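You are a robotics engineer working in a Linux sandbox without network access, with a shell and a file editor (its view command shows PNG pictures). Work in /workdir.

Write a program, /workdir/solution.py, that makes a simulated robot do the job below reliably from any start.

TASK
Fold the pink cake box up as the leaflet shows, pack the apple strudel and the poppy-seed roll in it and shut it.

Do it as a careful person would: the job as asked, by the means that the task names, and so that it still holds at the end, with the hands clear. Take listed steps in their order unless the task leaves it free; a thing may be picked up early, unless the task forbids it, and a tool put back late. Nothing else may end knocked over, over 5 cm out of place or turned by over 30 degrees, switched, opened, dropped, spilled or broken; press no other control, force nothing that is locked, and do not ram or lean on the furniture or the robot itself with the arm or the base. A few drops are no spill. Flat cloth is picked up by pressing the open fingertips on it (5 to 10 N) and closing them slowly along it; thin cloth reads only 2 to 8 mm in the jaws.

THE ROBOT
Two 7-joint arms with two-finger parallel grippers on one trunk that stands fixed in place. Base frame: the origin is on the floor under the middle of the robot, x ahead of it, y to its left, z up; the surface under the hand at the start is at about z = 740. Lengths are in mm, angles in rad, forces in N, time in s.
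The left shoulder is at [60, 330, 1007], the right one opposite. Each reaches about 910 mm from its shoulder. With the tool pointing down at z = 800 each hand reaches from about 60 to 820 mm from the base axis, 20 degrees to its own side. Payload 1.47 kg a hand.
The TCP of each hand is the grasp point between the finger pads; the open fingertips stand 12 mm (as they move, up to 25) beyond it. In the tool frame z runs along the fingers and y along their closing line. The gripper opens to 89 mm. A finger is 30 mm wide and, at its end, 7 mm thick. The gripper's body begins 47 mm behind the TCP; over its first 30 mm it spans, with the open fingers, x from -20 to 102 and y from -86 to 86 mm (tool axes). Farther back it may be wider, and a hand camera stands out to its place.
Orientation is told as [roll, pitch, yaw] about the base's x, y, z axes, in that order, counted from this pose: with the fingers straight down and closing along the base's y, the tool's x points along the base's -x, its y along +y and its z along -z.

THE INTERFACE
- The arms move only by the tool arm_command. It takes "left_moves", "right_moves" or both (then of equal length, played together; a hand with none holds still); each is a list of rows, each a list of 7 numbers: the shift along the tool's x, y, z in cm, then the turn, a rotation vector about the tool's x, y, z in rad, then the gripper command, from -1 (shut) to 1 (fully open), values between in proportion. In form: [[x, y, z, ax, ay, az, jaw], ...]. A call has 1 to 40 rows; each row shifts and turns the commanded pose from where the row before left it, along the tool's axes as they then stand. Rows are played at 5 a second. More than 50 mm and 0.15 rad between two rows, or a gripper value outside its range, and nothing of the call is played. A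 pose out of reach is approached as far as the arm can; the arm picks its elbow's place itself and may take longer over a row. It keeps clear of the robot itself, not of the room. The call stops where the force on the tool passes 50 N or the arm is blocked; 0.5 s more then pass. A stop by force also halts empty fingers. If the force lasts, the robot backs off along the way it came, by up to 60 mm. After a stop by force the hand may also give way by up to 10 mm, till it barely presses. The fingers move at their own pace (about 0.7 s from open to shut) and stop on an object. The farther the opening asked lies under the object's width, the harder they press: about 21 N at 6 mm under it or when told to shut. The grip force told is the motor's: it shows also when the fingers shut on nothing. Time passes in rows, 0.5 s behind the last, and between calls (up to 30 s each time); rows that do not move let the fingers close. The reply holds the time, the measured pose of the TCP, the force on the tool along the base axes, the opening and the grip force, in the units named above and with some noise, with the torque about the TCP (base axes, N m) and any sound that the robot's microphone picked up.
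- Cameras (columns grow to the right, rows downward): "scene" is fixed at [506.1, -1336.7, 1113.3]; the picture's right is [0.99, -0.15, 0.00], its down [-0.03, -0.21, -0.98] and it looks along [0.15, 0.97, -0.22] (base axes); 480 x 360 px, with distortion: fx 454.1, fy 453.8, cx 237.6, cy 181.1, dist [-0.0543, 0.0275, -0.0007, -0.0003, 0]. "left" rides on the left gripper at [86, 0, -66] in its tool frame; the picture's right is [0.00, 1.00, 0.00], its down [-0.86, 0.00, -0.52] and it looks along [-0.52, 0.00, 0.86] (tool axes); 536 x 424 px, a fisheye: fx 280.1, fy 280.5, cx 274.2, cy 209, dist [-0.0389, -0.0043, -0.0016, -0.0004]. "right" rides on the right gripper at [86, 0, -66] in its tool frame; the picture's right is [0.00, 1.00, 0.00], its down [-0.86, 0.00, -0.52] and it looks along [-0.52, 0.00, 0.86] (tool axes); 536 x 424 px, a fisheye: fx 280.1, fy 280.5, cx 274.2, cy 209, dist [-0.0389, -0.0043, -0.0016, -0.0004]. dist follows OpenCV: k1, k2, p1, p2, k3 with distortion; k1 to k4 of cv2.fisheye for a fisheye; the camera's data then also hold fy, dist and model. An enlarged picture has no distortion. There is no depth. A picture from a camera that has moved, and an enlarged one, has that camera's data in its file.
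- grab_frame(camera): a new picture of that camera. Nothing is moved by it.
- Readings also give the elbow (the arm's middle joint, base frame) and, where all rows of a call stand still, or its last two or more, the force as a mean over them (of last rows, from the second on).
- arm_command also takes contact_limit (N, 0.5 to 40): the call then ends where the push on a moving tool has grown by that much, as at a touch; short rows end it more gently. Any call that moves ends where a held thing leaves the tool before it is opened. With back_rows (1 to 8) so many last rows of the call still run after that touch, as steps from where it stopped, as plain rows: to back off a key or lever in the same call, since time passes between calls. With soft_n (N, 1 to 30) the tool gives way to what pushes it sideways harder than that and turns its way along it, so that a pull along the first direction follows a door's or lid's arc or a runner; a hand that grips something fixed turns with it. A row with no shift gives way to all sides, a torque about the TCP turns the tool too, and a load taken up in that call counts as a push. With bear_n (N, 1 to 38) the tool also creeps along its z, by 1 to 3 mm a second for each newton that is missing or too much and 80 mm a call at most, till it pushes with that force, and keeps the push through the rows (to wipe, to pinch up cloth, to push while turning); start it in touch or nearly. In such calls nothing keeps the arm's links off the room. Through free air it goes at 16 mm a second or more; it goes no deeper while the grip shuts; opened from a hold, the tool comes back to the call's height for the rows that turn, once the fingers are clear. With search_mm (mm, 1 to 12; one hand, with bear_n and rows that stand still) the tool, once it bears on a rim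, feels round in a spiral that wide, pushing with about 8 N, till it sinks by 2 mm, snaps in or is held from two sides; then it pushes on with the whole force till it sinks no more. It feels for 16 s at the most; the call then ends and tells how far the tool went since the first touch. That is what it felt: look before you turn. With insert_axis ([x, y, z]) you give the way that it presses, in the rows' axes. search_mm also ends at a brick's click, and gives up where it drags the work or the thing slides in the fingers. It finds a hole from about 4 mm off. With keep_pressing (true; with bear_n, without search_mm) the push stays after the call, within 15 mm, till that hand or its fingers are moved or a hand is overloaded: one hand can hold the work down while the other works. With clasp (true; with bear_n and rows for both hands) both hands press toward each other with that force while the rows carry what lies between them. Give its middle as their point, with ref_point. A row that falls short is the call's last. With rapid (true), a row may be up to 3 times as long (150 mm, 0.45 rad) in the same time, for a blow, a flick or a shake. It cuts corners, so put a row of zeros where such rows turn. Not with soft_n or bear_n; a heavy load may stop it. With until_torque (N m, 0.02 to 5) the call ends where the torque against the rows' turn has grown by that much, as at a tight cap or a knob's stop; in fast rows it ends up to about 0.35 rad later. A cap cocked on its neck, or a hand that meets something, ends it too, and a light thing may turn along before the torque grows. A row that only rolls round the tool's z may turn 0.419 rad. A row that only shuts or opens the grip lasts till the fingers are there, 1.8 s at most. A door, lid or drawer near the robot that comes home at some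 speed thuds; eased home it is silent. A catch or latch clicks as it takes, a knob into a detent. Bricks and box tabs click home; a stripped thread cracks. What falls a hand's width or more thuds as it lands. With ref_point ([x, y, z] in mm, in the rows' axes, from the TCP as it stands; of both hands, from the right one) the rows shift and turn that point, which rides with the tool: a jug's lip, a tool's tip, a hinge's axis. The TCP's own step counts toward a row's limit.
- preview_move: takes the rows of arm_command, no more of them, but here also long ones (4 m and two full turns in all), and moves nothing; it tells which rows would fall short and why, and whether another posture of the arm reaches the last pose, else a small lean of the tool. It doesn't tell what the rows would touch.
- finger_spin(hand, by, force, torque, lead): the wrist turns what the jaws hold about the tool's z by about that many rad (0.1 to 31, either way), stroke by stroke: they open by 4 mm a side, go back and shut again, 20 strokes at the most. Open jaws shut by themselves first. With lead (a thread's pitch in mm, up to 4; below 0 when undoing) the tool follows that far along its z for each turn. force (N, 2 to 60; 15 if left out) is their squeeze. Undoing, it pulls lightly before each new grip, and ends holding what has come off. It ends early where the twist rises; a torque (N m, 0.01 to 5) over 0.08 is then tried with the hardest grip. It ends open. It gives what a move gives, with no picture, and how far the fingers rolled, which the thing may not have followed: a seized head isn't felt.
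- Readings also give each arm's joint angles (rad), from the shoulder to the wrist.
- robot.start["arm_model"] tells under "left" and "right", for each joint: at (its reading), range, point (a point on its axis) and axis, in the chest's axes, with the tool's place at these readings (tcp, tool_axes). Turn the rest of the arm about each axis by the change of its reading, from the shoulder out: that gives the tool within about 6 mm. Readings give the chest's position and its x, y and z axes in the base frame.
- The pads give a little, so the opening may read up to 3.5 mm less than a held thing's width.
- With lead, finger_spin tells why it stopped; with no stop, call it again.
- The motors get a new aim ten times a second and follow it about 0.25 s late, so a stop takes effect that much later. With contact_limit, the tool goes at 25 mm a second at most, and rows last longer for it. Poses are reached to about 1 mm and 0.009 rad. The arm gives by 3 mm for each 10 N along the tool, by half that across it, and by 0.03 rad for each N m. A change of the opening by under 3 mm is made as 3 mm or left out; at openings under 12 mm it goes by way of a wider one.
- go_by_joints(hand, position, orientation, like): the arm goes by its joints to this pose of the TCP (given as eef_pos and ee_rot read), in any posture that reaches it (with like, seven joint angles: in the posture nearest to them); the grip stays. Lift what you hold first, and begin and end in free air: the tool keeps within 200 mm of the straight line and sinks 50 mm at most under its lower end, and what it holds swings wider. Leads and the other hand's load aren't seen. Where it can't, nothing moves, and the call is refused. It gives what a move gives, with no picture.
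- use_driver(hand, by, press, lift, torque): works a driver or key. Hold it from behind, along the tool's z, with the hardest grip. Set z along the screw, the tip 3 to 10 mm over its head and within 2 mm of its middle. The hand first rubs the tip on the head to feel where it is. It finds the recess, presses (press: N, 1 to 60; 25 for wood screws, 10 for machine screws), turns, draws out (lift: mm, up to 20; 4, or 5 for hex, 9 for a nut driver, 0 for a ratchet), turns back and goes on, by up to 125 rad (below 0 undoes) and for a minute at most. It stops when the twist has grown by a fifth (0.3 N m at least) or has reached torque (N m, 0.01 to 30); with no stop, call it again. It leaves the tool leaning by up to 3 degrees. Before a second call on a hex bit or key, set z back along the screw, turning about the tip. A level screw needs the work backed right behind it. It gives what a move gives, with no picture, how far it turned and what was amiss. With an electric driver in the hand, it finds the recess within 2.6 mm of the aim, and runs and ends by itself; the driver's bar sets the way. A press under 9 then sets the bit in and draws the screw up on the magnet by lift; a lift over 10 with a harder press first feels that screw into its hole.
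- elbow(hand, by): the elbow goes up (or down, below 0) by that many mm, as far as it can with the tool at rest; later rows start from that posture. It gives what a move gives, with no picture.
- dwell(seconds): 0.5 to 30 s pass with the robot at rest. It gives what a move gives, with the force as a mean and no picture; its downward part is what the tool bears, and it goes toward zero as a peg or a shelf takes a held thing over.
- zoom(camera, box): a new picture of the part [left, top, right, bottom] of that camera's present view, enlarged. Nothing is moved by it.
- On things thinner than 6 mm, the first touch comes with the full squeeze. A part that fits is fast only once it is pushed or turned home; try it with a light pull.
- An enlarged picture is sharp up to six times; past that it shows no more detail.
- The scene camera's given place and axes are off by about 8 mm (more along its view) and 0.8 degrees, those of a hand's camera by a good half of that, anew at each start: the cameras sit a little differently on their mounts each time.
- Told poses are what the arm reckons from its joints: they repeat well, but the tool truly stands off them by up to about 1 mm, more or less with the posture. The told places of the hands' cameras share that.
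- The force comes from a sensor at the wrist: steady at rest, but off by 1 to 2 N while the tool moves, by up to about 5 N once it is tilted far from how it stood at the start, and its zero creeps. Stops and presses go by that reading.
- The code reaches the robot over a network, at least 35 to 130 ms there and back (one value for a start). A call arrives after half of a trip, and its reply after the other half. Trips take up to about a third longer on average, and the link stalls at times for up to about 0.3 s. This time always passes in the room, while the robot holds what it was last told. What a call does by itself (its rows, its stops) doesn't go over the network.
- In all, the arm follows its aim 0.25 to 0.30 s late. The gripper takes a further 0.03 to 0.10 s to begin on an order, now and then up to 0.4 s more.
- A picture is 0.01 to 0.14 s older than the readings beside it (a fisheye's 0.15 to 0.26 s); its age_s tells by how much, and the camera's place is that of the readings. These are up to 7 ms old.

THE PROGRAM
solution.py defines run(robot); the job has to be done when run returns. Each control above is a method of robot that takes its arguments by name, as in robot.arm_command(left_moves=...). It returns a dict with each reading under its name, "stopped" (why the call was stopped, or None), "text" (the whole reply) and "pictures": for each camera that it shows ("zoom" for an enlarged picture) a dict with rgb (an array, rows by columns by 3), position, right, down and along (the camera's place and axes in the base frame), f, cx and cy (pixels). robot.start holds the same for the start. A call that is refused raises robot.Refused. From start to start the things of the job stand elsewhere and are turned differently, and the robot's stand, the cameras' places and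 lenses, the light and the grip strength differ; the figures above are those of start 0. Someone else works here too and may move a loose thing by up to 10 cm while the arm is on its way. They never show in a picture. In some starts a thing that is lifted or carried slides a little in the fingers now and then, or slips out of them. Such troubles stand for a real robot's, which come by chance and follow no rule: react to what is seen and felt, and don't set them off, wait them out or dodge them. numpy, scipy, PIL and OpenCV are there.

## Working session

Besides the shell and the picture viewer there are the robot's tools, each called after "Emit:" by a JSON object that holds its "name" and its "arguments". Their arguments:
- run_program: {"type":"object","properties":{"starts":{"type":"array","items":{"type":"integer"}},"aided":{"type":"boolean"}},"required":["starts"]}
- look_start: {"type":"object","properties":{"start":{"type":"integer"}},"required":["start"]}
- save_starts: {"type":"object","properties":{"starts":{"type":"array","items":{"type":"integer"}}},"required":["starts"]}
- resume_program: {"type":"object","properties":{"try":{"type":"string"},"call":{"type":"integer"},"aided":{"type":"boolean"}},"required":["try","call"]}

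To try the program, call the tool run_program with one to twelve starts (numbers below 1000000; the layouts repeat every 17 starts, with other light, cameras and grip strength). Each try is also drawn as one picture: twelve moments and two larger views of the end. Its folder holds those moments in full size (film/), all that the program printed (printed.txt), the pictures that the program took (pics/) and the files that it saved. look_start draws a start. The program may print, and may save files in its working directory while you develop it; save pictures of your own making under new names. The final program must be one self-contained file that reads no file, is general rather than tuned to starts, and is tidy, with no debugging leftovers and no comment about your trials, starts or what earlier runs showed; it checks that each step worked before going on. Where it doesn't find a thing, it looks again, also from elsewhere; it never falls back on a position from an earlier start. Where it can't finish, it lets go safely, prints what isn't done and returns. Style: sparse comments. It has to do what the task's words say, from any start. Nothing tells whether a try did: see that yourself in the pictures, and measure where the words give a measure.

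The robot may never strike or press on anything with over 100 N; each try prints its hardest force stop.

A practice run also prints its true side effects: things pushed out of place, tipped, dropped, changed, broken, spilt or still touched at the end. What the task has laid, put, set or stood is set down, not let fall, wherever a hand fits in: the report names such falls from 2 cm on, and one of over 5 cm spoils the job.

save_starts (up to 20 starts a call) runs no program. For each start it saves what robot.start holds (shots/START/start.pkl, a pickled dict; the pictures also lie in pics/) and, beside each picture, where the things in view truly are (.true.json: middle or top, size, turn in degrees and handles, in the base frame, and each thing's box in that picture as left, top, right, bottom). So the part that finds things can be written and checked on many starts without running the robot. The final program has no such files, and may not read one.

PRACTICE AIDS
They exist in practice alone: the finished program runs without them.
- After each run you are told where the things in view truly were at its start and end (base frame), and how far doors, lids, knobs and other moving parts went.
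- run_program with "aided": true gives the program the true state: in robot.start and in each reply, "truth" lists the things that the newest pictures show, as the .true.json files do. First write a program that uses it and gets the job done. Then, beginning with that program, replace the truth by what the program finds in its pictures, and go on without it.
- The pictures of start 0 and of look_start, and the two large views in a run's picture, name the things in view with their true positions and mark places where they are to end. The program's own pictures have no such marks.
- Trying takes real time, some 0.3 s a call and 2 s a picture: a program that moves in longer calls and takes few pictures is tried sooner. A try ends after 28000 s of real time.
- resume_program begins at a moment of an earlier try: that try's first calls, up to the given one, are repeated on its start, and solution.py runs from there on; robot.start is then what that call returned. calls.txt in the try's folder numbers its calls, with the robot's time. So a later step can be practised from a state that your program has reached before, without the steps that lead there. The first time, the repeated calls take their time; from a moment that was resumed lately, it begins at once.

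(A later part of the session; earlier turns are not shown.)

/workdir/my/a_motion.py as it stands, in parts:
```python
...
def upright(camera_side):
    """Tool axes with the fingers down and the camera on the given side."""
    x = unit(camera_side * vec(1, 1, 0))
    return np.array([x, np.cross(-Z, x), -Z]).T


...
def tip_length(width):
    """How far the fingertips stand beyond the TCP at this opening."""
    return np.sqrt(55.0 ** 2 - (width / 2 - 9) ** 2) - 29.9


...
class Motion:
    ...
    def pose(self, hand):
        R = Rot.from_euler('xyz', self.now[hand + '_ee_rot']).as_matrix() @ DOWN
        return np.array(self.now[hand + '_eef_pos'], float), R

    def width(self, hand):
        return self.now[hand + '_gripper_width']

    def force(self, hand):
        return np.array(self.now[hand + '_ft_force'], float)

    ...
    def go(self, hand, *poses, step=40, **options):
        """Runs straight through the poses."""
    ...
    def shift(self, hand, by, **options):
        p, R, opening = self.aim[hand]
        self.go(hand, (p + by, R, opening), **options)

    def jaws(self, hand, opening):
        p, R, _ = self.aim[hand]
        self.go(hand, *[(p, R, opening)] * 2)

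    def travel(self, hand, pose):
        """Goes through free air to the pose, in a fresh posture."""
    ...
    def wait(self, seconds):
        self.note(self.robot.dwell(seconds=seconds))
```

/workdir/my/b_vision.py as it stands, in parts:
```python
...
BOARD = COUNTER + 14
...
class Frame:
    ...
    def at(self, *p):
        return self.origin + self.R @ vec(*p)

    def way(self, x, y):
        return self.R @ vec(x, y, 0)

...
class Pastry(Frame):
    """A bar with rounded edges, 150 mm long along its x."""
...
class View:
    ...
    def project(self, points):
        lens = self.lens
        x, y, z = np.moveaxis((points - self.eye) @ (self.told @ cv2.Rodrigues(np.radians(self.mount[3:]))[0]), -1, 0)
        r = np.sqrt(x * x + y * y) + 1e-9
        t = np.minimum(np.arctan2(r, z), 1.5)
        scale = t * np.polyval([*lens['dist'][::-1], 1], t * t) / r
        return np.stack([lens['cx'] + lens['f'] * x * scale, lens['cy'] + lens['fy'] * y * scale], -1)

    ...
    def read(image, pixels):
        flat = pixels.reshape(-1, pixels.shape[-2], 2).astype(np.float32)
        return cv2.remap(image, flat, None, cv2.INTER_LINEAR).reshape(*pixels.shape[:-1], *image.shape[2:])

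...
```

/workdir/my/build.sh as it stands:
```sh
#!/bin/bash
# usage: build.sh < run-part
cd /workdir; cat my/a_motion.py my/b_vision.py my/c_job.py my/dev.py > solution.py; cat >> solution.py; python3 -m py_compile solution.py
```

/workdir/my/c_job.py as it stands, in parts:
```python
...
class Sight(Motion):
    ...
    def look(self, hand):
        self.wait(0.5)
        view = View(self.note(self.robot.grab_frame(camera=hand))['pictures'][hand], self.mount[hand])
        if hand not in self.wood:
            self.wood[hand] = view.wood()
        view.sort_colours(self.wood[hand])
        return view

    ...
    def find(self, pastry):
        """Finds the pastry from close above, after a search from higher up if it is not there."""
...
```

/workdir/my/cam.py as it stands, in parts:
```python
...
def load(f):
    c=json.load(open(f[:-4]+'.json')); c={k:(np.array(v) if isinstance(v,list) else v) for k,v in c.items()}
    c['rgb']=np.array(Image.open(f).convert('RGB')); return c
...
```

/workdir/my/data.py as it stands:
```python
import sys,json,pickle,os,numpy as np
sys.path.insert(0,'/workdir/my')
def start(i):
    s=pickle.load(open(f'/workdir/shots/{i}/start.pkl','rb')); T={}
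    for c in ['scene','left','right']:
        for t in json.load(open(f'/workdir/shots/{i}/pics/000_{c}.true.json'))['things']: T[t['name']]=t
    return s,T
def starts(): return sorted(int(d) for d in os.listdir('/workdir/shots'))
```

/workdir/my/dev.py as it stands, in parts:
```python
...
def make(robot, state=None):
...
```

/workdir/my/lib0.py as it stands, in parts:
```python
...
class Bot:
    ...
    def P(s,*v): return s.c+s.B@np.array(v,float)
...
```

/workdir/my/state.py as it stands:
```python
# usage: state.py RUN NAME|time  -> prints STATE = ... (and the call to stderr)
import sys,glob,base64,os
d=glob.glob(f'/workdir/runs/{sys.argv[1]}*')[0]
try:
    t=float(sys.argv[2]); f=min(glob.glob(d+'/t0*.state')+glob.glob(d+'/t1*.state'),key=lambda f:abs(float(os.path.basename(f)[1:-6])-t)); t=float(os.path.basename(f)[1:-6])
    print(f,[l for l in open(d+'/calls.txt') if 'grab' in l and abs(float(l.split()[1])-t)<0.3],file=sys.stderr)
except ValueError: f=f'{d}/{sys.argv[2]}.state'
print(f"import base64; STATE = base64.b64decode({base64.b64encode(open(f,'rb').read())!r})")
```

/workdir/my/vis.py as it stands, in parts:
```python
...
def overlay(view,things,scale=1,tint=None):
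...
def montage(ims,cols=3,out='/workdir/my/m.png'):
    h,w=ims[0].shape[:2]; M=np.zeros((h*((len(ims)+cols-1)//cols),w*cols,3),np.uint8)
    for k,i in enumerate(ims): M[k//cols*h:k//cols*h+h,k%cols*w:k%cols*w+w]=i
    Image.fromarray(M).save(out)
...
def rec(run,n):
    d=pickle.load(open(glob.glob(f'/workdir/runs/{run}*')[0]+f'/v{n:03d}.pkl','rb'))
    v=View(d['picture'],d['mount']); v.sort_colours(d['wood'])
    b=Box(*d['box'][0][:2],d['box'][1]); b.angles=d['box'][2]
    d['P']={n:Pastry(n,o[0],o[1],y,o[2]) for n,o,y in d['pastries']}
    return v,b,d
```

```bash
cd /workdir; tail -n 60 runs/055_start0/printed.txt; tail -n 30 runs/055_start0/calls.txt | cut -c1-250; ls runs | tail -20
```

```text
390 pried p=[-109.9 -200.5   60.4] e=[-11.9  -4.2   6.3] F=[-13.2   0.3   8.9] w=0.0 3.4 Rlidwing=54 |531 -127 -1
400 over p=[ -57.9 -202.6   43.6] e=[-0.2 -2.3  3.8] F=[-0.1 -5.6  2.1] w=0.0 Rlidwing=157 |531 -127 -1
    v26 pink  share=0.98 doubt=1.0 err=[ 0.5  1.2 -0.1] far front ear=84/90
425 hold p=[ -28.2 -187.1   30.8] e=[-0.2 -8.4 25.6] F=[-6.3 -1.3 22.7] w=0.0 Rlidwing=91 |531 -127 -1
    v27 pink  share=1.05 doubt=0.8 err=[ 1.4  0.3 -0. ]
432 pried p=[ 104.9 -200.9   60.2] e=[ 9.9 -1.1 11. ] F=[12.4 -1.8  9.9] w=0.0 4.2 Llidwing=58 |531 -127 -1
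443 over p=[  53.  -251.    39.5] e=[0.5 0.2 0.5] F=[ 0.  -0.7  0.5] w=0.0 Llidwing=26 |531 -128 -1
    v28 pink  share=0.98 doubt=1.0 err=[ 1.4  1.1 -0.3] far front ear=84/90
467 hold p=[ -27.7 -187.1   30.9] e=[ 0.3 -8.3 25.7] F=[-6.2 -0.3 22.5] w=0.0  |532 -127 -1
    v29 pink  share=1.05 doubt=0.8 err=[ 1.4  1.3 -0.1]
474 pried p=[ 100.2 -201.3   51.4] e=[ 3.2 -1.3  2.4] F=[ 4.7 -2.4  1.4] w=0.0 8.0 Llidwing=87 |532 -128 -1
Once more: the fingers lost the panel's edge
    v30 pink  share=0.99 doubt=1.0 err=[ 0.7  1.2 -0.3] far front ear=84/90
499 hold p=[ -27.8 -186.6   30.8] e=[ 0.1 -7.9 25.6] F=[-6.4  0.3 22.2] w=0.0 Llidwing=43 |532 -127 -1
    v31 pink  share=0.96 doubt=0.8 err=[ 1.3  0.9 -0.4]
510 over p=[  55.7 -251.    36.4] e=[0.2 0.5 2.8] F=[ 0.3 -0.7  4.5] w=0.0 Llidwing=168 |532 -127 -1
    v32 pink  share=0.95 doubt=1.1 err=[ 0.6  1.6 -0.1] far front ear=84/90 far wing=107/98
537 hold p=[ -28.2 -187.8   30.6] e=[ 8.4 -2.6 27.3] F=[ 0.2  5.5 25.2] w=0.0 Llidwing=98 |532 -127 -1
    v33 pink  share=1.10 doubt=1.1 err=[ 1.  -0.8 -0.2]
544 pried p=[ -18.  -349.3   60.7] e=[ 2.1 -8.7  8.1] F=[ -1.1 -12.7  11.9] w=0.0 3.8 lidflap=58 |532 -127 -1
554 over p=[ -19.6 -294.3   34.6] e=[ 1.3 -0.6  6.4] F=[-1.9 -2.3 10.5] w=0.0 lidflap=172 |532 -127 -1
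    v34 pink  share=0.95 doubt=1.1 err=[ 0.6  1.3 -0.2] far front ear=84/90 far wing=107/98
579 hold p=[-17.4  37.   30.6] e=[ 6.1 -2.2 17.4] F=[-2.2  4.1 22.4] w=0.0 lidflap=101 |532 -128 -1
    v35 pink  share=0.70 doubt=1.2 err=[ 1.3  1.9 -0.2]
586 pried p=[  -0.6 -246.4  186.7] e=[ 1.5 -2.1  4.8] F=[ 0.3 -5.9  6.8] w=0.0 1.3 lid=62 |532 -128 -1
594 lid up p=[  -0.3 -184.5   50.4] e=[-0.3 -0.9  0.1] F=[-0.4 -4.4  1.3] w=0.0 bwall=8 lid=65 |532 -128 -1
598 wall up p=[  -0.2 -112.8   98.4] e=[-0.2 -0.7  2.6] F=[-0.7 -3.9  3.1] w=0.0 Rbear=97 Rlidwing=89 bwall=69 lid=58 Lbear=92 |532 -128 -1
    v36 pink  share=0.97 doubt=1.1 err=[ 1.1  1.9 -0.2] far front ear=84/90
    v37 pink  share=0.99 doubt=1.2 err=[ 1.   2.4 -0.3] far front ear=84/90
    v38 poppy share=0.85 doubt=2.6 err=[0.3 1.7 0. ] -1
    v38 poppy share=0.80 doubt=2.4 err=[  2.2  -1.8 -14. ] -1
    v39 poppy share=0.50 doubt=1.1 err=[-0.8  3.9  0. ] -1
   grip 54 54.0 0.3
   grip 51 51.3 0.8
  STOP stopped in row 2 (left hand): the held thing left the tool; the commanded pose is now the measured one
Once more: stopped in row 2 (left hand): the held thing left the tool; the commanded pose is now the measured one
    v40 pink  share=1.00 doubt=1.2 err=[ 1.2  2.4 -0.3] far front ear=84/90
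Traceback (most recent call last):
  File "solution.py", line 1168, in run
    job.pack_all(); save_state(job,'packed')
    ~~~~~~~~~~~~^^
  File "solution.py", line 1065, in pack_all
    self.attempt(partial(pack, pastry, y))
    ~~~~~~~~~~~~^^^^^^^^^^^^^^^^^^^^^^^^^^
  File "solution.py", line 1008, in attempt
    return action()
  File "solution.py", line 1061, in pack
    self.pack(pastry, y)
    ~~~~~~~~~^^^^^^^^^^^
  File "solution.py", line 998, in pack
    self.put(pastry, y)
    ~~~~~~~~^^^^^^^^^^^
  File "solution.py", line 960, in put
    box, (_, pitch, offset), opening = self.box, self.grasp, self.aim['left'][2]
         ^^^^^^^^^^^^^^^^^^
TypeError: cannot unpack non-iterable NoneType object
311 608.3 s arm_command
312 610.0 s arm_command
313 612.0 s go_by_joints
314 614.5 s go_by_joints
315 616.2 s arm_command
316 617.3 s dwell
317 617.4 s grab_frame
318 619.0 s go_by_joints
319 620.1 s dwell
320 620.2 s grab_frame
321 622.4 s go_by_joints
322 625.0 s go_by_joints
323 627.4 s arm_command
324 628.5 s dwell
325 628.6 s grab_frame
326 630.8 s go_by_joints
327 632.1 s arm_command
328 633.2 s arm_command
329 634.2 s dwell
330 634.3 s grab_frame
331 637.2 s arm_command
332 638.5 s arm_command
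333 639.5 s arm_command
334 641.0 s arm_command
335 642.5 s arm_command
336 644.9 s go_by_joints
337 646.7 s go_by_joints
338 647.8 s dwell
339 647.9 s grab_frame
340 650.3 s go_by_joints
037_start8
038_start8
039_start8
040_start8
041_start8
042_start8
043_start8
044_start8
045_start8
046_start8
047_start8
048_start8
049_start8
050_start8
051_start0
052_start0
053_start0
054_start0
055_start0
055_start15
```

```bash
cd /workdir; tail -n 32 runs/055_start15/printed.txt; tail -n 45 runs/055_start15/calls.txt | cut -c1-250 | head -45; ls runs/055_start15; grep -rl "grip" runs/*/printed.txt | head -20
```

```text
    v34 poppy share=0.90 doubt=2.1 err=[-1.8  0.1  0. ] -1
    v34 poppy share=0.80 doubt=2.1 err=[  1.8   1.4 -14. ] -1
    v35 poppy share=0.50 doubt=1.1 err=[-3.6 -0.2  0. ] -1
   grip 54 53.8 0.5
   grip 51 51.1 0.4
   grip 48 48.0 1.3
  STOP stopped in row 2 (left hand): the held thing left the tool; the commanded pose is now the measured one
Once more: stopped in row 2 (left hand): the held thing left the tool; the commanded pose is now the measured one
    v36 pink  share=1.00 doubt=1.1 err=[-1.4  1.6 -0.3] far front ear=84/90 far back ear=81/85
Traceback (most recent call last):
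  File "solution.py", line 1168, in run
    job.pack_all(); save_state(job,'packed')
    ~~~~~~~~~~~~^^
  File "solution.py", line 1065, in pack_all
    self.attempt(partial(pack, pastry, y))
    ~~~~~~~~~~~~^^^^^^^^^^^^^^^^^^^^^^^^^^
  File "solution.py", line 1008, in attempt
    return action()
  File "solution.py", line 1061, in pack
    self.pack(pastry, y)
    ~~~~~~~~~^^^^^^^^^^^
  File "solution.py", line 998, in pack
    self.put(pastry, y)
    ~~~~~~~~^^^^^^^^^^^
  File "solution.py", line 960, in put
    box, (_, pitch, offset), opening = self.box, self.grasp, self.aim['left'][2]
         ^^^^^^^^^^^^^^^^^^
TypeError: cannot unpack non-iterable NoneType object
262 495.5 s go_by_joints
263 496.7 s arm_command
264 499.6 s arm_command
265 501.2 s arm_command
266 502.3 s dwell
267 502.3 s grab_frame
268 505.1 s arm_command
269 506.1 s arm_command
270 507.1 s arm_command
271 509.7 s arm_command
272 511.2 s arm_command
273 517.6 s arm_command
274 521.8 s arm_command
275 527.4 s dwell
276 531.6 s arm_command
277 533.3 s arm_command
278 535.1 s go_by_joints
279 537.7 s go_by_joints
280 539.5 s arm_command
281 540.5 s dwell
282 540.6 s grab_frame
283 542.2 s go_by_joints
284 543.2 s dwell
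285 543.3 s grab_frame
286 546.3 s go_by_joints
287 548.7 s go_by_joints
288 551.1 s arm_command
289 552.2 s dwell
290 552.2 s grab_frame
291 553.8 s go_by_joints
292 555.0 s arm_command
293 556.2 s arm_command
294 557.3 s dwell
295 557.3 s grab_frame
296 560.2 s arm_command
297 561.5 s arm_command
298 562.5 s arm_command
299 563.7 s arm_command
300 565.6 s arm_command
301 567.2 s arm_command
302 569.4 s go_by_joints
303 572.0 s go_by_joints
304 573.1 s dwell
305 573.1 s grab_frame
306 576.1 s go_by_joints
calls.txt
film
film.png
laid.state
lid.state
pics
printed.txt
solution.py
t00046.9.state
t00065.6.state
t00081.7.state
t00104.1.state
t00151.1.state
t00192.8.state
t00233.1.state
t00273.9.state
t00327.3.state
t00345.9.state
t00363.8.state
t00407.4.state
t00447.9.state
t00489.7.state
t00540.5.state
t00543.2.state
t00573.1.state
tray.state
v001.pkl
v002.pkl
v003.pkl
v004.pkl
v005.pkl
v006.pkl
v007.pkl
v008.pkl
v009.pkl
v010.pkl
v011.pkl
v012.pkl
v013.pkl
v014.pkl
v015.pkl
v016.pkl
v017.pkl
v018.pkl
v019.pkl
v020.pkl
v021.pkl
v022.pkl
v023.pkl
v024.pkl
v025.pkl
v026.pkl
v027.pkl
v028.pkl
v029.pkl
v030.pkl
v031.pkl
v032.pkl
v033.pkl
v034.pkl
v035.pkl
v036.pkl
runs/002_start7/printed.txt
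runs/003_start2/printed.txt
runs/006_start6/printed.txt
runs/038_start8/printed.txt
runs/055_start0/printed.txt
runs/055_start15/printed.txt
```

```bash
cd /workdir; python3 - <<'EOF'
import json,glob
for s in (0,6,7,15):
    f=sorted(glob.glob(f'shots/{s}/pics/*.true.json'))
    seen=set()
    for g in f:
        for t in json.load(open(g)) if isinstance(json.load(open(g)),list) else json.load(open(g)).get('things',[]):
            if t['name'] in seen: continue
            seen.add(t['name'])
            if 'cake box ' not in t['name']: print(s,{k:v for k,v in t.items() if k not in ('box',)})
EOF
```

```text
0 {'name': 'pink cake box', 'centre': [607.0, -113.0, 741.0], 'size': [183.0, 193.0, 3.0], 'yaw': 175.0, 'tilt': 0, 'foot_top_z': [740.0, 743.0]}
0 {'name': 'apple strudel', 'centre': [800.0, 210.0, 769.0], 'size': [52.0, 150.0, 30.0], 'yaw': -145.0, 'tilt': 0, 'foot_top_z': [754.0, 784.0]}
0 {'name': 'poppy-seed roll', 'centre': [731.0, 162.0, 769.0], 'size': [52.0, 150.0, 30.0], 'yaw': -145.0, 'tilt': 0, 'foot_top_z': [754.0, 784.0]}
0 {'name': 'cooling board', 'centre': [765.0, 186.0, 747.0], 'size': [150.0, 190.0, 14.0], 'yaw': -145.0, 'tilt': 0, 'foot_top_z': [740.0, 754.0]}
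6 {'name': 'pink cake box', 'centre': [588.0, -74.0, 741.0], 'size': [183.0, 193.0, 3.0], 'yaw': -169.0, 'tilt': 0, 'foot_top_z': [740.0, 743.0]}
6 {'name': 'apple strudel', 'centre': [830.0, 161.0, 769.0], 'size': [52.0, 150.0, 30.0], 'yaw': -180.0, 'tilt': 0, 'foot_top_z': [754.0, 784.0]}
6 {'name': 'poppy-seed roll', 'centre': [746.0, 161.0, 769.0], 'size': [52.0, 150.0, 30.0], 'yaw': -180.0, 'tilt': 0, 'foot_top_z': [754.0, 784.0]}
7 {'name': 'pink cake box', 'centre': [645.0, -90.0, 741.0], 'size': [183.0, 193.0, 3.0], 'yaw': -171.0, 'tilt': 0, 'foot_top_z': [740.0, 743.0]}
7 {'name': 'apple strudel', 'centre': [701.0, 249.0, 769.0], 'size': [52.0, 150.0, 30.0], 'yaw': -29.0, 'tilt': 0, 'foot_top_z': [754.0, 784.0]}
7 {'name': 'poppy-seed roll', 'centre': [774.0, 208.0, 769.0], 'size': [52.0, 150.0, 30.0], 'yaw': -29.0, 'tilt': 0, 'foot_top_z': [754.0, 784.0]}
15 {'name': 'pink cake box', 'centre': [631.0, -222.0, 741.0], 'size': [183.0, 193.0, 3.0], 'yaw': 169.0, 'tilt': 0, 'foot_top_z': [740.0, 743.0]}
15 {'name': 'apple strudel', 'centre': [695.0, 54.0, 769.0], 'size': [52.0, 150.0, 30.0], 'yaw': 110.0, 'tilt': 0, 'foot_top_z': [754.0, 784.0]}
15 {'name': 'poppy-seed roll', 'centre': [667.0, 133.0, 769.0], 'size': [52.0, 150.0, 30.0], 'yaw': 110.0, 'tilt': 0, 'foot_top_z': [754.0, 784.0]}
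15 {'name': 'folded green t-shirt', 'centre': [698.0, 720.0, 771.0], 'size': [189.0, 229.0, 21.0], 'yaw': -89.0, 'tilt': 0, 'foot_top_z': [758.0, 783.0]}
15 {'name': 'folded blue t-shirt', 'centre': [690.0, 711.0, 750.0], 'size': [189.0, 229.0, 21.0], 'yaw': -91.0, 'tilt': 0, 'foot_top_z': [738.0, 762.0]}
```

```bash
cd /workdir; grep -n -i -A12 "grip" runs/038_start8/printed.txt | head -80; grep -n -i -B3 -A30 "def pack" runs/038_start8/solution.py | head -90; grep -i "grip" runs/002_start7/printed.txt runs/003_start2/printed.txt runs/006_start6/printed.txt | cut -c1-220 | head -20
```

```text
15:left_gripper_width: 9.2
16-left_finger_force: 21.2
17-left_joint angles: [0.885, 0.86, -0.045, 1.415, -0.337, 0.668, 1.068]
18-left_elbow: [224.0, 132.9, 1158.0]
19-right_eef_pos: [534.3, -315.0, 770.3]
20-right_ee_rot: [0.003, -0.335, 1.54]
21-right_ft_force: [0.1, -1.7, 24.5]
22-right_mean force: [0.03, -1.75, 24.46]
23-right_wrist_torque: [-0.17, -0.02, -0.03]
24:right_gripper_width: 0.0
25-right_finger_force: 22.3
26:right_joint angl ['stopped', 'text', 'time', 'left_eef_pos', 'left_ee_rot', 'left_ft_force', 'left_mean force', 'left_wrist_torque', 'left_gripper_width', 'left_finger_force', 'left_joint angles', 'left_elbow', 'right_eef_pos', 'right_ee_rot', 'right_ft_force', 'right_mean force', 'right_wrist_torque', 'right_gripper_width', 'right_finger_force', 'right_joint angles', 'right_elbow', "left joints allow a turn about the tool's z of", 'chest position', 'chest axes', 'truth', 'pictures']
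27-170 press p=[ 5.  91.5 33.3] e=[ 1.  -1.5 11.4] F=[-6.4  5.3 14. ] w=9.2  |536 -261 -2
28-171 press p=[ 5.1 91.3 32.5] e=[ 3.  -4.3 19.7] F=[-6.4  6.  22.9] w=9.2 walltop=77 innerwall=104 |536 -261 -2
29-  SOUND heard: click, click
30-172 press p=[ 5.5 91.3 31.1] e=[ 5.4 -6.7 27.3] F=[-5.7  5.3 30.3] w=9.2 walltop=80 innerwall=100 |536 -261 -2
31-173 eased p=[ 5.2 92.6 31.1] e=[ 1.  -1.9  5.7] F=[-0.7  0.3  5. ] w=12.4  |537 -261 -2
32-176 front done   |536 -261 -2
33-{'name': 'pink cake box inner wall', 'centre': [540.0, -171.0, 767.0], 'handles': [[540.0, -172.0, 751.0]], 'moves': 'turns', 'axis': [1.0, -0.04, 0.0], 'pivot': [540.0, -171.0, 791.0], 'now': 98.6, 'shut_open': [90.0, 0.0]} {'name': 'pink cake box wall top', 'centre': [540.0, -167.0, 790.0], 'moves': 'turns', 'axis': [1.0, -0.04, 0.0], 'pivot': [540.0, -164.0, 789.0], 'now': 80.4, 'shut_open': [90.0, 0.0]} {'name': 'pink cake box', 'centre': [536.0, -261.0, 741.0], 'size': [183.0, 193.0, 3.0], 'yaw': 178.0, 'tilt': 0, 'foot_top_z': [740.0, 743.0]}
runs/002_start7/printed.txt:dict_keys(['stopped', 'text', 'time', 'left_eef_pos', 'left_ee_rot', 'left_ft_force', 'left_wrist_torque', 'left_gripper_width', 'left_finger_force', 'left_joint angles', 'left_elbow', 'right_
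runs/003_start2/printed.txt:left_gripper_width: 88.9
runs/003_start2/printed.txt:right_gripper_width: 88.9
runs/003_start2/printed.txt:chest axes: [[1.0, 0.0, 0.0], [0.0, 1.0, 0.0001], [0.0, -0.0001, 1.0]] dict_keys(['stopped', 'text', 'time', 'left_eef_pos', 'left_ee_rot', 'left_ft_force', 'left_wrist_torque', 'left_gripper_
runs/003_start2/printed.txt:left_gripper_width: 88.9
runs/003_start2/printed.txt:right_gripper_width: 0.0
runs/006_start6/printed.txt:left_gripper_width: 0.0
runs/006_start6/printed.txt:right_gripper_width: 0.0
runs/006_start6/printed.txt:left_gripper_width: 0.0
runs/006_start6/printed.txt:right_gripper_width: 0.0
```

```bash
cd /workdir; grep -l -i "poppy\|strudel" runs/*/solution.py | tr '\n' ' '; echo; grep -n -i "pick\|pastry\|carry" my/c_job_v2.py | head -30; for r in runs/04[0-9]* runs/050*; do echo $r $(grep -c . $r/printed.txt) $(grep -i -m1 "left the tool" $r/printed.txt | cut -c1-100); done
```

```text
runs/046_start8/solution.py runs/047_start8/solution.py runs/051_start0/solution.py runs/052_start0/solution.py runs/053_start0/solution.py runs/054_start0/solution.py runs/055_start0/solution.py runs/055_start15/solution.py 
runs/040_start8 19
runs/041_start8 8
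runs/042_start8 10
runs/043_start8 23
runs/044_start8 9
runs/045_start8 10
runs/046_start8 17 STOP stopped in row 2 (left hand): the held thing left the tool; the commanded pose is now the mea
runs/047_start8 18 STOP stopped in row 2 (left hand): the held thing left the tool; the commanded pose is now the mea
runs/048_start8 10
runs/049_start8 10
runs/050_start8 4
```

```bash
cd /workdir; cat runs/046_start8/printed.txt runs/047_start8/printed.txt | cut -c1-220; tail -n 45 runs/047_start8/solution.py
```

```text
{'name': 'apple strudel', 'centre': [598.0, 17.0, 769.0], 'size': [52.0, 150.0, 30.0], 'yaw': 93.0, 'tilt': 0, 'foot_top_z': [754.0, 784.0]}
54 54.0 0.0 [-0.1  0.4 -0.2]
51 51.6 0.5 [-0.2  0.2 -0.2]
lifted 51.3 0.0 [ 0.1  0.2 -0.1] [-0.03, 0.01, -0.01]
{'name': 'apple strudel', 'centre': [597.0, 17.0, 769.0], 'size': [52.0, 150.0, 30.0], 'yaw': 93.0, 'tilt': 0, 'foot_top_z': [754.0, 784.0]}
down 51.3 0.0 [-0.1  0.5  0.2]
323 placed  walltop=94 lidflap=101 innerwall=85 fwall=89 Rside=90 lid=28 Lfear=90 Lside=90 Rlidwing=88 Llidwing=88 Rbear=88 Lbear=85 bwall=30 |524 -157 0
{'name': 'apple strudel', 'centre': [597.0, 17.0, 769.0], 'size': [52.0, 150.0, 30.0], 'yaw': 93.0, 'tilt': 0, 'foot_top_z': [754.0, 784.0]}
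{'name': 'poppy-seed roll', 'centre': [594.0, 101.0, 769.0], 'size': [52.0, 150.0, 30.0], 'yaw': 93.0, 'tilt': 0, 'foot_top_z': [754.0, 784.0]}
53 53.2 0.1 [ 0.   0.3 -0.3]
  STOP stopped in row 2 (left hand): the held thing left the tool; the commanded pose is now the measured one
50 50.0 1.4 [-0.4  0.3 -0.1]
lifted 49.7 0.0 [-0.1  0.4 -0.2] [-0.05, -0.01, -0.01]
{'name': 'poppy-seed roll', 'centre': [601.0, 102.0, 769.0], 'size': [52.0, 150.0, 30.0], 'yaw': 96.0, 'tilt': 0, 'foot_top_z': [754.0, 784.0]}
down 49.7 0.0 [-0.1  0.3  0. ]
345 placed   |524 -157 0
{'name': 'poppy-seed roll', 'centre': [601.0, 102.0, 769.0], 'size': [52.0, 150.0, 30.0], 'yaw': 96.0, 'tilt': 0, 'foot_top_z': [754.0, 784.0]}
54 54.0 0.0 [-0.2  0.5  0. ]
51 51.6 0.6 [-0.1  0.2  0. ]
  STOP stopped in row 2 (left hand): the held thing left the tool; the commanded pose is now the measured one
48 48.3 0.6 [ 0.   0.  -0.9]
45 46.4 2.3 [0.1 0.2 0.4]
  STOP stopped in row 5 (left hand): the held thing left the tool; the commanded pose is now the measured one
lifted 45.9 2.2 [-0.3  0.3 -0.3] [-0.04, -0.04, -0.01]
{'name': 'apple strudel', 'centre': [597.0, 18.0, 854.0], 'size': [52.0, 150.0, 30.0], 'yaw': 93.0, 'tilt': 0, 'foot_top_z': [839.0, 869.0]}
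down 45.9 2.4 [0.3 0.4 2.3]
327 placed  walltop=94 lidflap=101 innerwall=85 fwall=89 Rside=90 lid=28 Lside=90 Rlidwing=88 Llidwing=88 Rbear=88 Lbear=85 bwall=30 |524 -157 0
{'name': 'apple strudel', 'centre': [525.0, -199.0, 758.0], 'size': [52.0, 150.0, 30.0], 'yaw': 90.0, 'tilt': 0, 'foot_top_z': [743.0, 773.0]}
53 53.2 0.0 [-0.1  0.2  0.3]
47 48.1 2.0 [-0.7  0.7  2.5]
lifted 47.5 1.7 [ 0.1  0.3 -2. ] [-0.03, 0.03, 0.0]
{'name': 'poppy-seed roll', 'centre': [594.0, 101.0, 857.0], 'size': [52.0, 150.0, 30.0], 'yaw': 93.0, 'tilt': 0, 'foot_top_z': [842.0, 872.0]}
down 48.1 1.4 [-0.7  0.3  0. ]
344 placed  Lfear=90 |524 -157 0
{'name': 'poppy-seed roll', 'centre': [524.0, -125.0, 758.0], 'size': [52.0, 150.0, 30.0], 'yaw': 90.0, 'tilt': 0, 'foot_top_z': [743.0, 773.0]}
        p, _ = job.pose(hand); B = job.box.R
        s = f"p={B.T @ (p - job.box.origin)} e={B.T @ (p - job.aim[hand][0])} F={B.T @ job.force(hand)} w={job.width(hand)}"
    print(f"{job.now['time']:.0f}", label, s, *more, angles())
def snap(job, name, cam='scene', box=None):
    if cam == 'scene' and box is None:
        c = job.scene; d = job.box.at(0, -40, 40) - c['position']; z = d @ np.array(c['along'])
        u, v, s = c['cx'] + c['f'] * (d @ np.array(c['right'])) / z, c['cy'] + c['f'] * (d @ np.array(c['down'])) / z, c['f'] * 230 / z
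        box = [max(u - s, 0), max(v - s * 0.85, 0), min(u + s, 479), min(v + s * 0.65, 359)]
    r = job.note(job.robot.grab_frame(camera=cam) if box is None else job.robot.zoom(camera=cam, box=[int(v) for v in box]))
    Image.fromarray(r['pictures'][cam if box is None else 'zoom']['rgb']).save(name + '.png')
def true_box(job):
    b = TRUTH['pink cake box']
    job.box = Frame(vec(*b['centre'][:2], 740), (b['yaw'] + 360) % 360 - 180)
def make(robot):
    robot.start.setdefault('arm_model', MODEL)
    robot.start.setdefault('chest position', [0, 0, 1007.1])
    job = Job(robot); job.note(robot.start)
    job.scene = robot.grab_frame(camera='scene'); job.note(job.scene); job.scene = job.scene['pictures']['scene']
    return job
def sheet(names, out='sheet'):
    ims = [Image.open(n + '.png') for n in names]
    M = Image.new('RGB', (480 * min(len(ims), 3), 360 * ((len(ims) + 2) // 3)))
    for k, im in enumerate(ims): M.paste(im.resize((480, 360)), (k % 3 * 480, k // 3 * 360))
    M.save(out + '.png')
def run(robot):
    job=make(robot); job.locate()
    for name,asks,place in (('apple strudel',(54,51,48,45),-42),('poppy-seed roll',(53,47),32)):
        t=TRUTH[name]
        c=vec(*t['centre']); across=vec(cos(t['yaw']),sin(t['yaw']),0)
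        side=np.cross(across,Z); side*=np.sign(side[0])
        R=upright(side)
        grip=vec(c[0],c[1],757+tip_length(50))
        job.travel('left',(grip+100*Z,R,66))
        job.go('left',(grip,R,66))
        for w in asks:
            job.jaws('left',w); print(w,job.width('left'),job.now['left_finger_force'],job.force('left'))
        job.shift('left',90*Z,step=20); job.wait(1)
        print('lifted',job.width('left'),job.now['left_finger_force'],job.force('left'),job.now['left_wrist_torque'])
        snap(job,name[0],'left'); print(TRUTH[name])
        R=upright(job.box.way(1,0)); p=job.box.at(0,place,6+tip_length(50))
        job.go('left',(p+100*Z,R,w),step=30)
        job.go('left',(p+8*Z,R,w),(p,R,w),step=20); print('down',job.width('left'),job.now['left_finger_force'],job.force('left'))
        job.jaws('left',59); job.shift('left',100*Z); snap(job,name[0]+'2','left')
        dbg(job,'placed'); print(TRUTH[name])
    sheet(['a','p','p2'])
```

```bash
cd /workdir; (python3 my/state.py 055_start15 543.2; cat <<'EOF'
def run(robot):
    job=make(robot,STATE)
    job.pastries.sort(key=lambda p: np.linalg.norm(p.origin - job.arm['left'].shoulder))
    for pastry,asks in zip(job.pastries,((51,48,45,42,39,36),(50,46,42,38,34,30,26,22))):
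        job.find(pastry)
        along = pastry.way(1, 0) * np.sign(pastry.way(1, 0)[0] + 1e-9)
        R=upright(along); p=pastry.at(0,0,3+tip_length(48))
        job.travel('left',(p+130*Z,R,68)); job.go('left',(p,R,68))
        for w in asks:
            try: job.jaws('left',w)
            except Upset as u: pass
            a=[(job.width('left'),job.now['left_finger_force'])]
            for _ in range(3):
                job.wait(1); a.append((job.width('left'),job.now['left_finger_force']))
            print(w,a,job.force('left'))
        for dz in (40,40,-40,-38):
            try: job.shift('left',dz*Z)
            except Upset as u: pass
            job.wait(1); print('lift',dz,job.pose('left')[0]-p,job.width('left'),job.now['left_finger_force'],job.force('left'))
        job.look('left')
        job.go('left',(p+2*Z,R,w))
        try: job.jaws('left',68)
        except Upset: pass
        job.shift('left',120*Z); job.look('left')
EOF
) | my/build.sh
```

```text
/workdir/runs/055_start15/t00543.2.state ['285 543.3 s grab_frame\n']
```

Emit:
{"name": "resume_program", "arguments": {"try": "055_start15", "call": 285, "aided": true}}

```text
start 15: the program ran to its end; ended at 687 s after 101 calls; force stops 0; side effects: cake strudel broken; cake poppy broken; picture: runs/056_start15/film.png
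truly, at the start (base frame, mm): pink cake box middle [631.0, -222.0, 741.0], turned 169.0 degrees; apple strudel middle [695.0, 54.0, 769.0], turned 110.0 degrees; pink cake box inside top [630.0, -224.0, 743.0], turned 169.0 degrees; poppy-seed roll middle [667.0, 133.0, 769.0], turned 110.0 degrees; pink cake box right side middle [517.0, -201.0, 741.0], turned to 0.0 degrees (shut 90.0, open 0.0); folded green t-shirt middle [698.0, 720.0, 771.0], turned -89.0 degrees; pink cake box right back ear middle [495.0, -319.0, 741.0], turned to 0.0 degrees (shut 90.0, open 0.0); folded blue t-shirt middle [690.0, 711.0, 750.0], turned -91.0 degrees; pink cake box right front ear middle [540.0, -80.0, 741.0], turned to -0.0 degrees (shut 90.0, open 0.0); pink cake box back wall middle [608.0, -341.0, 741.0], turned to -0.0 degrees (shut 90.0, open 0.0); pink cake box right lid wing middle [482.0, -438.0, 741.0], turned to 0.0 degrees (shut 90.0, open 0.0); pink cake box front wall middle [653.0, -104.0, 741.0], turned to -0.0 degrees (shut 90.0, open 0.0); pink cake box wall top middle [658.0, -77.0, 741.0], turned to -0.0 degrees (shut 90.0, open 0.0); pink cake box inner wall middle [663.0, -50.0, 741.0], turned to 0.0 degrees (shut 90.0, open 0.0); pink cake box lid middle [587.0, -454.0, 741.0], turned to 0.0 degrees (shut 90.0, open 0.0)
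truly, at the end (base frame, mm): pink cake box middle [570.0, -135.0, 741.0], turned -180.0 degrees; apple strudel middle [697.0, 53.0, 769.0], turned 110.0 degrees; poppy-seed roll middle [667.0, 134.0, 769.0], turned 109.0 degrees; cooling board middle [681.0, 93.0, 747.0], turned 110.0 degrees; pink cake box wall top middle [570.0, -42.0, 789.0], turned to 90.6 degrees (shut 90.0, open 0.0); pink cake box front wall middle [570.0, -38.0, 766.0], turned to 89.4 degrees (shut 90.0, open 0.0); pink cake box inner wall middle [570.0, -45.0, 766.0], turned to 88.6 degrees (shut 90.0, open 0.0); pink cake box left side middle [661.0, -135.0, 766.0], turned to 90.1 degrees (shut 90.0, open 0.0); pink cake box right front ear middle [508.0, -42.0, 765.0], turned to 89.6 degrees (shut 90.0, open 0.0); pink cake box lid flap middle [570.0, -343.0, 932.0], turned to 101.6 degrees (shut 90.0, open 0.0); pink cake box right lid wing middle [483.0, -303.0, 858.0], turned to 90.5 degrees (shut 90.0, open 0.0); pink cake box right side middle [478.0, -135.0, 766.0], turned to 90.3 degrees (shut 90.0, open 0.0); pink cake box left back ear middle [634.0, -231.0, 765.0], turned to 85.2 degrees (shut 90.0, open 0.0); pink cake box lid middle [570.0, -318.0, 846.0], turned to 29.4 degrees (shut 90.0, open 0.0); pink cake box back wall middle [570.0, -252.0, 754.0], turned to 31.3 degrees (shut 90.0, open 0.0); pink cake box left lid wing middle [657.0, -303.0, 858.0], turned to 90.7 degrees (shut 90.0, open 0.0)
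truly, parts that move: pink cake box right side turns from 90 (shut) to 0 (open) degrees: 0 at the start, 0 to 157.8 on the way, 90.3 at the end; pink cake box right back ear turns from 90 (shut) to 0 (open) degrees: 0 at the start, -68.7 to 166 on the way, 85.5 at the end; pink cake box right front ear turns from 90 (shut) to 0 (open) degrees: -0 at the start, -68.7 to 164.7 on the way, 89.6 at the end; pink cake box back wall turns from 90 (shut) to 0 (open) degrees: -0 at the start, -0.2 to 71.2 on the way, 31.3 at the end; pink cake box right lid wing turns from 90 (shut) to 0 (open) degrees: 0 at the start, 0 to 156.3 on the way, 90.5 at the end; pink cake box front wall turns from 90 (shut) to 0 (open) degrees: -0 at the start, -0.1 to 90.6 on the way, 89.4 at the end; pink cake box wall top turns from 90 (shut) to 0 (open) degrees: -0 at the start, -0 to 97.9 on the way, 90.6 at the end; pink cake box inner wall turns from 90 (shut) to 0 (open) degrees: 0 at the start, 0 to 106.7 on the way, 88.6 at the end
    v1 poppy share=0.91 doubt=2.1 err=[-1.9  0.   0. ] -1
    v1 poppy share=0.80 doubt=2.1 err=[  1.5   1.4 -14. ] -1
51 [(51.1, 0.9), (51.1, 0.2), (51.1, 0.1), (51.1, 0.7)] [ 0.8 -0.4  0.3]
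48 [(48.0, 1.3), (48.0, 1.7), (48.0, 1.6), (48.0, 1.9)] [1.  0.4 1.2]
45 [(45.6, 2.5), (45.6, 2.5), (45.6, 2.7), (45.6, 2.8)] [ 0.6 -0.1  0.6]
42 [(43.7, 5.1), (43.7, 5.0), (43.7, 4.8), (43.7, 4.9)] [0.1 0.3 3.2]
39 [(41.7, 7.5), (41.7, 7.6), (41.7, 8.0), (41.7, 8.0)] [ 1.4 -0.2  2. ]
36 [(39.4, 7.4), (39.4, 6.7), (39.4, 6.8), (39.4, 7.1)] [1.1 0.2 2.7]
lift 40 [-0.2  0.2 39.9] 38.6 6.7 [ 0.7  0.2 -1.7]
lift 40 [-0.1  0.2 79.6] 38.6 6.6 [ 0.7  0.2 -1.9]
lift -40 [-0.5  0.6 39.4] 38.6 6.8 [ 0.7  0.2 -1.7]
lift -38 [0.  0.3 1.4] 38.2 8.1 [ 0.6  0.1 -1.8]
    v4 apple share=0.66 doubt=1.9 err=[-10.1  -5.1   0. ] 0
    v4 apple share=0.56 doubt=2.7 err=[-13.7  -6.  -14. ] 1
50 [(50.3, 1.1), (50.3, 1.0), (50.3, 0.1), (50.3, 1.0)] [0.5 0.3 0.4]
  STOP stopped in row 2 (left hand): the held thing left the tool; the commanded pose is now the measured one
46 [(47.2, 1.3), (46.8, 1.7), (46.8, 1.6), (46.8, 1.6)] [1.2 0.2 0.5]
  STOP stopped in row 2 (left hand): the held thing left the tool; the commanded pose is now the measured one
42 [(45.2, 0.8), (42.9, 2.4), (42.9, 2.3), (42.9, 2.2)] [ 0.7 -0.3  0.1]
38 [(40.2, 5.4), (40.2, 5.9), (40.2, 6.3), (40.2, 5.3)] [1.4 0.  1.7]
34 [(32.8, 18.2), (35.5, 4.6), (35.5, 4.2), (35.1, 4.2)] [1.  0.6 2.6]
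30 [(32.8, 8.9), (32.8, 8.3), (32.8, 8.8), (32.8, 8.9)] [0.8 0.3 2.4]
26 [(27.7, 18.5), (31.6, 3.4), (26.1, 18.3), (28.9, 5.6)] [0.9 0.9 3.8]
22 [(24.6, 18.9), (24.6, 18.4), (24.6, 18.3), (24.6, 18.4)] [0.3 0.3 4.6]
lift 40 [-0.5  0.4 38.5] 25.4 8.7 [ 0.8  0.4 -1.9]
lift 40 [-0.5  0.5 76.8] 25.4 9.2 [ 0.8  0.4 -1.6]
lift -40 [ 0.9 -0.4 40.8] 25.4 8.9 [ 0.7  0.4 -1.7]
lift -38 [ 0.  -0.7  3. ] 25.4 9.0 [ 1.   0.8 -1.9]
```

```bash
cd /workdir; cat > my/t4.py <<'EOF'
exec(open('/workdir/my/vis.py').read())
ims=[]
for run,n in (('056_start15',1),('056_start15',4),('055_start0',38),('055_start0',39),('056_start15',2),('056_start15',3)):
    v,b,d=rec(run,n)
    T=d['truth']; P=[Pastry(k,*T[k]['centre'][:2],T[k]['yaw']+90,BOARD) for k in ('apple strudel','poppy-seed roll')]
    ims.append(overlay(v,P if n!=2 else []))
montage(ims)
EOF
python3 my/t4.py
```

```text
(no output)
```

View /workdir/my/m.png

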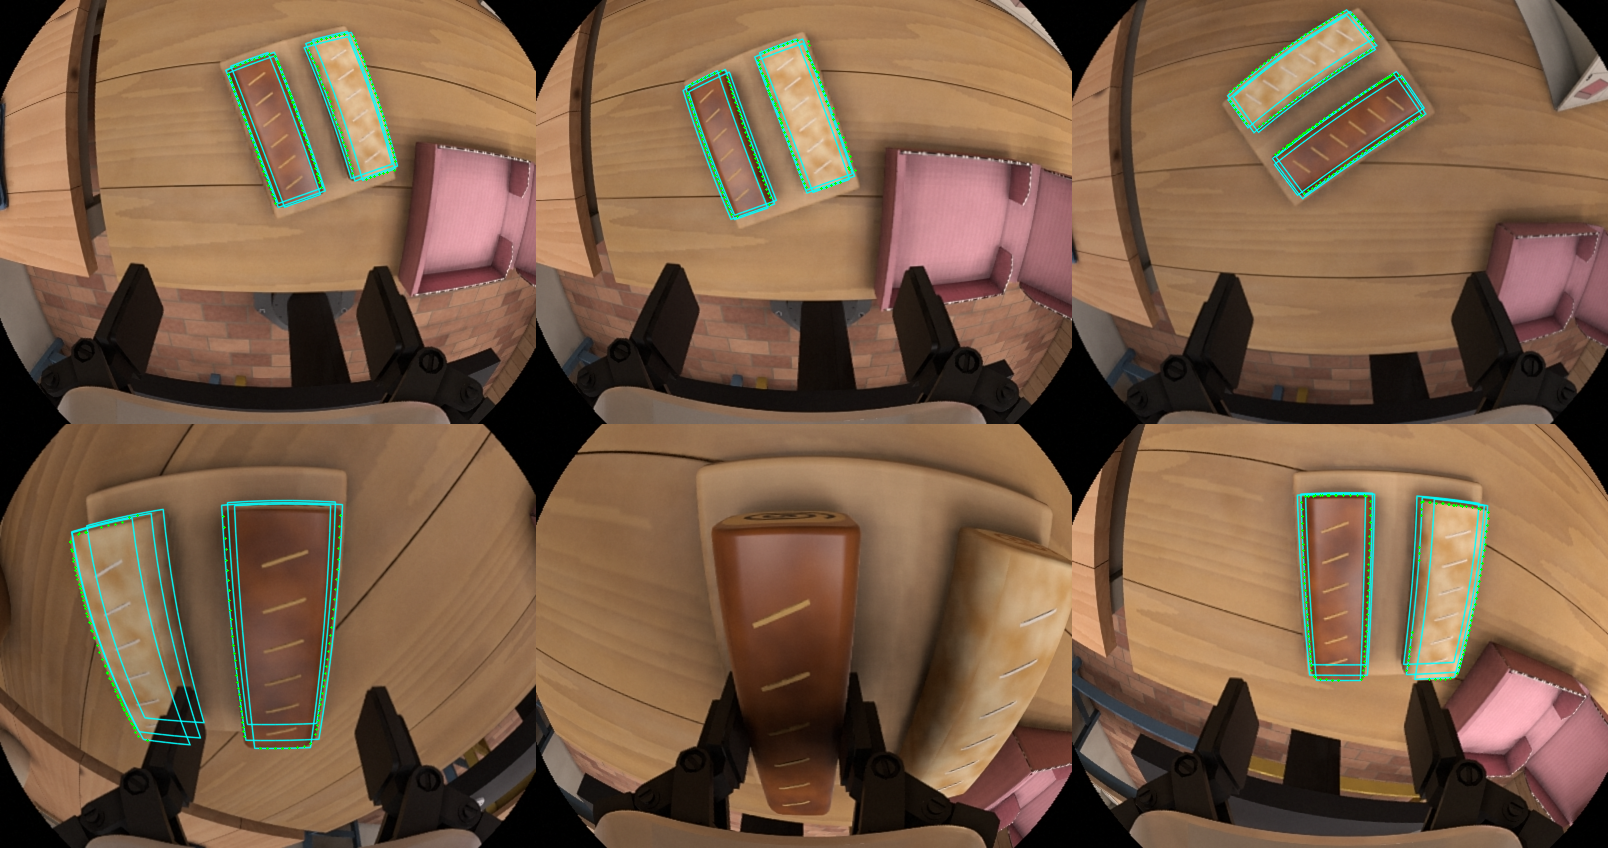

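```bash
cd /workdir; cat > my/t4.py <<'EOF'
exec(open('/workdir/my/vis.py').read())
ims=[]
for run,n in (('056_start15',4),('055_start0',38),('056_start15',3)):
    v,b,d=rec(run,n)
    T=d['truth']; k='apple strudel'; P=Pastry(k,*T[k]['centre'][:2],T[k]['yaw']+90,BOARD)
    c=v.project(P.at(0,0,15)[None])[0]; x0,y0=int(c[0]-100),max(int(c[1]-100),0)
    crop=lambda im:im[y0*2:y0*2+400,x0*2:x0*2+400]
    R,G,B=np.moveaxis(v.rgb/d['wood'],-1,0)
    ims+= [crop(overlay(v,[],2)),crop(overlay(v,[],2,v.cream/1.5)),crop(overlay(v,[],2,(R/B-0.6)/0.8)),crop(overlay(v,[],2,(np.log(R)+0.3)))]
montage(ims,4)
EOF
python3 my/t4.py
```

```text
(no output)
```

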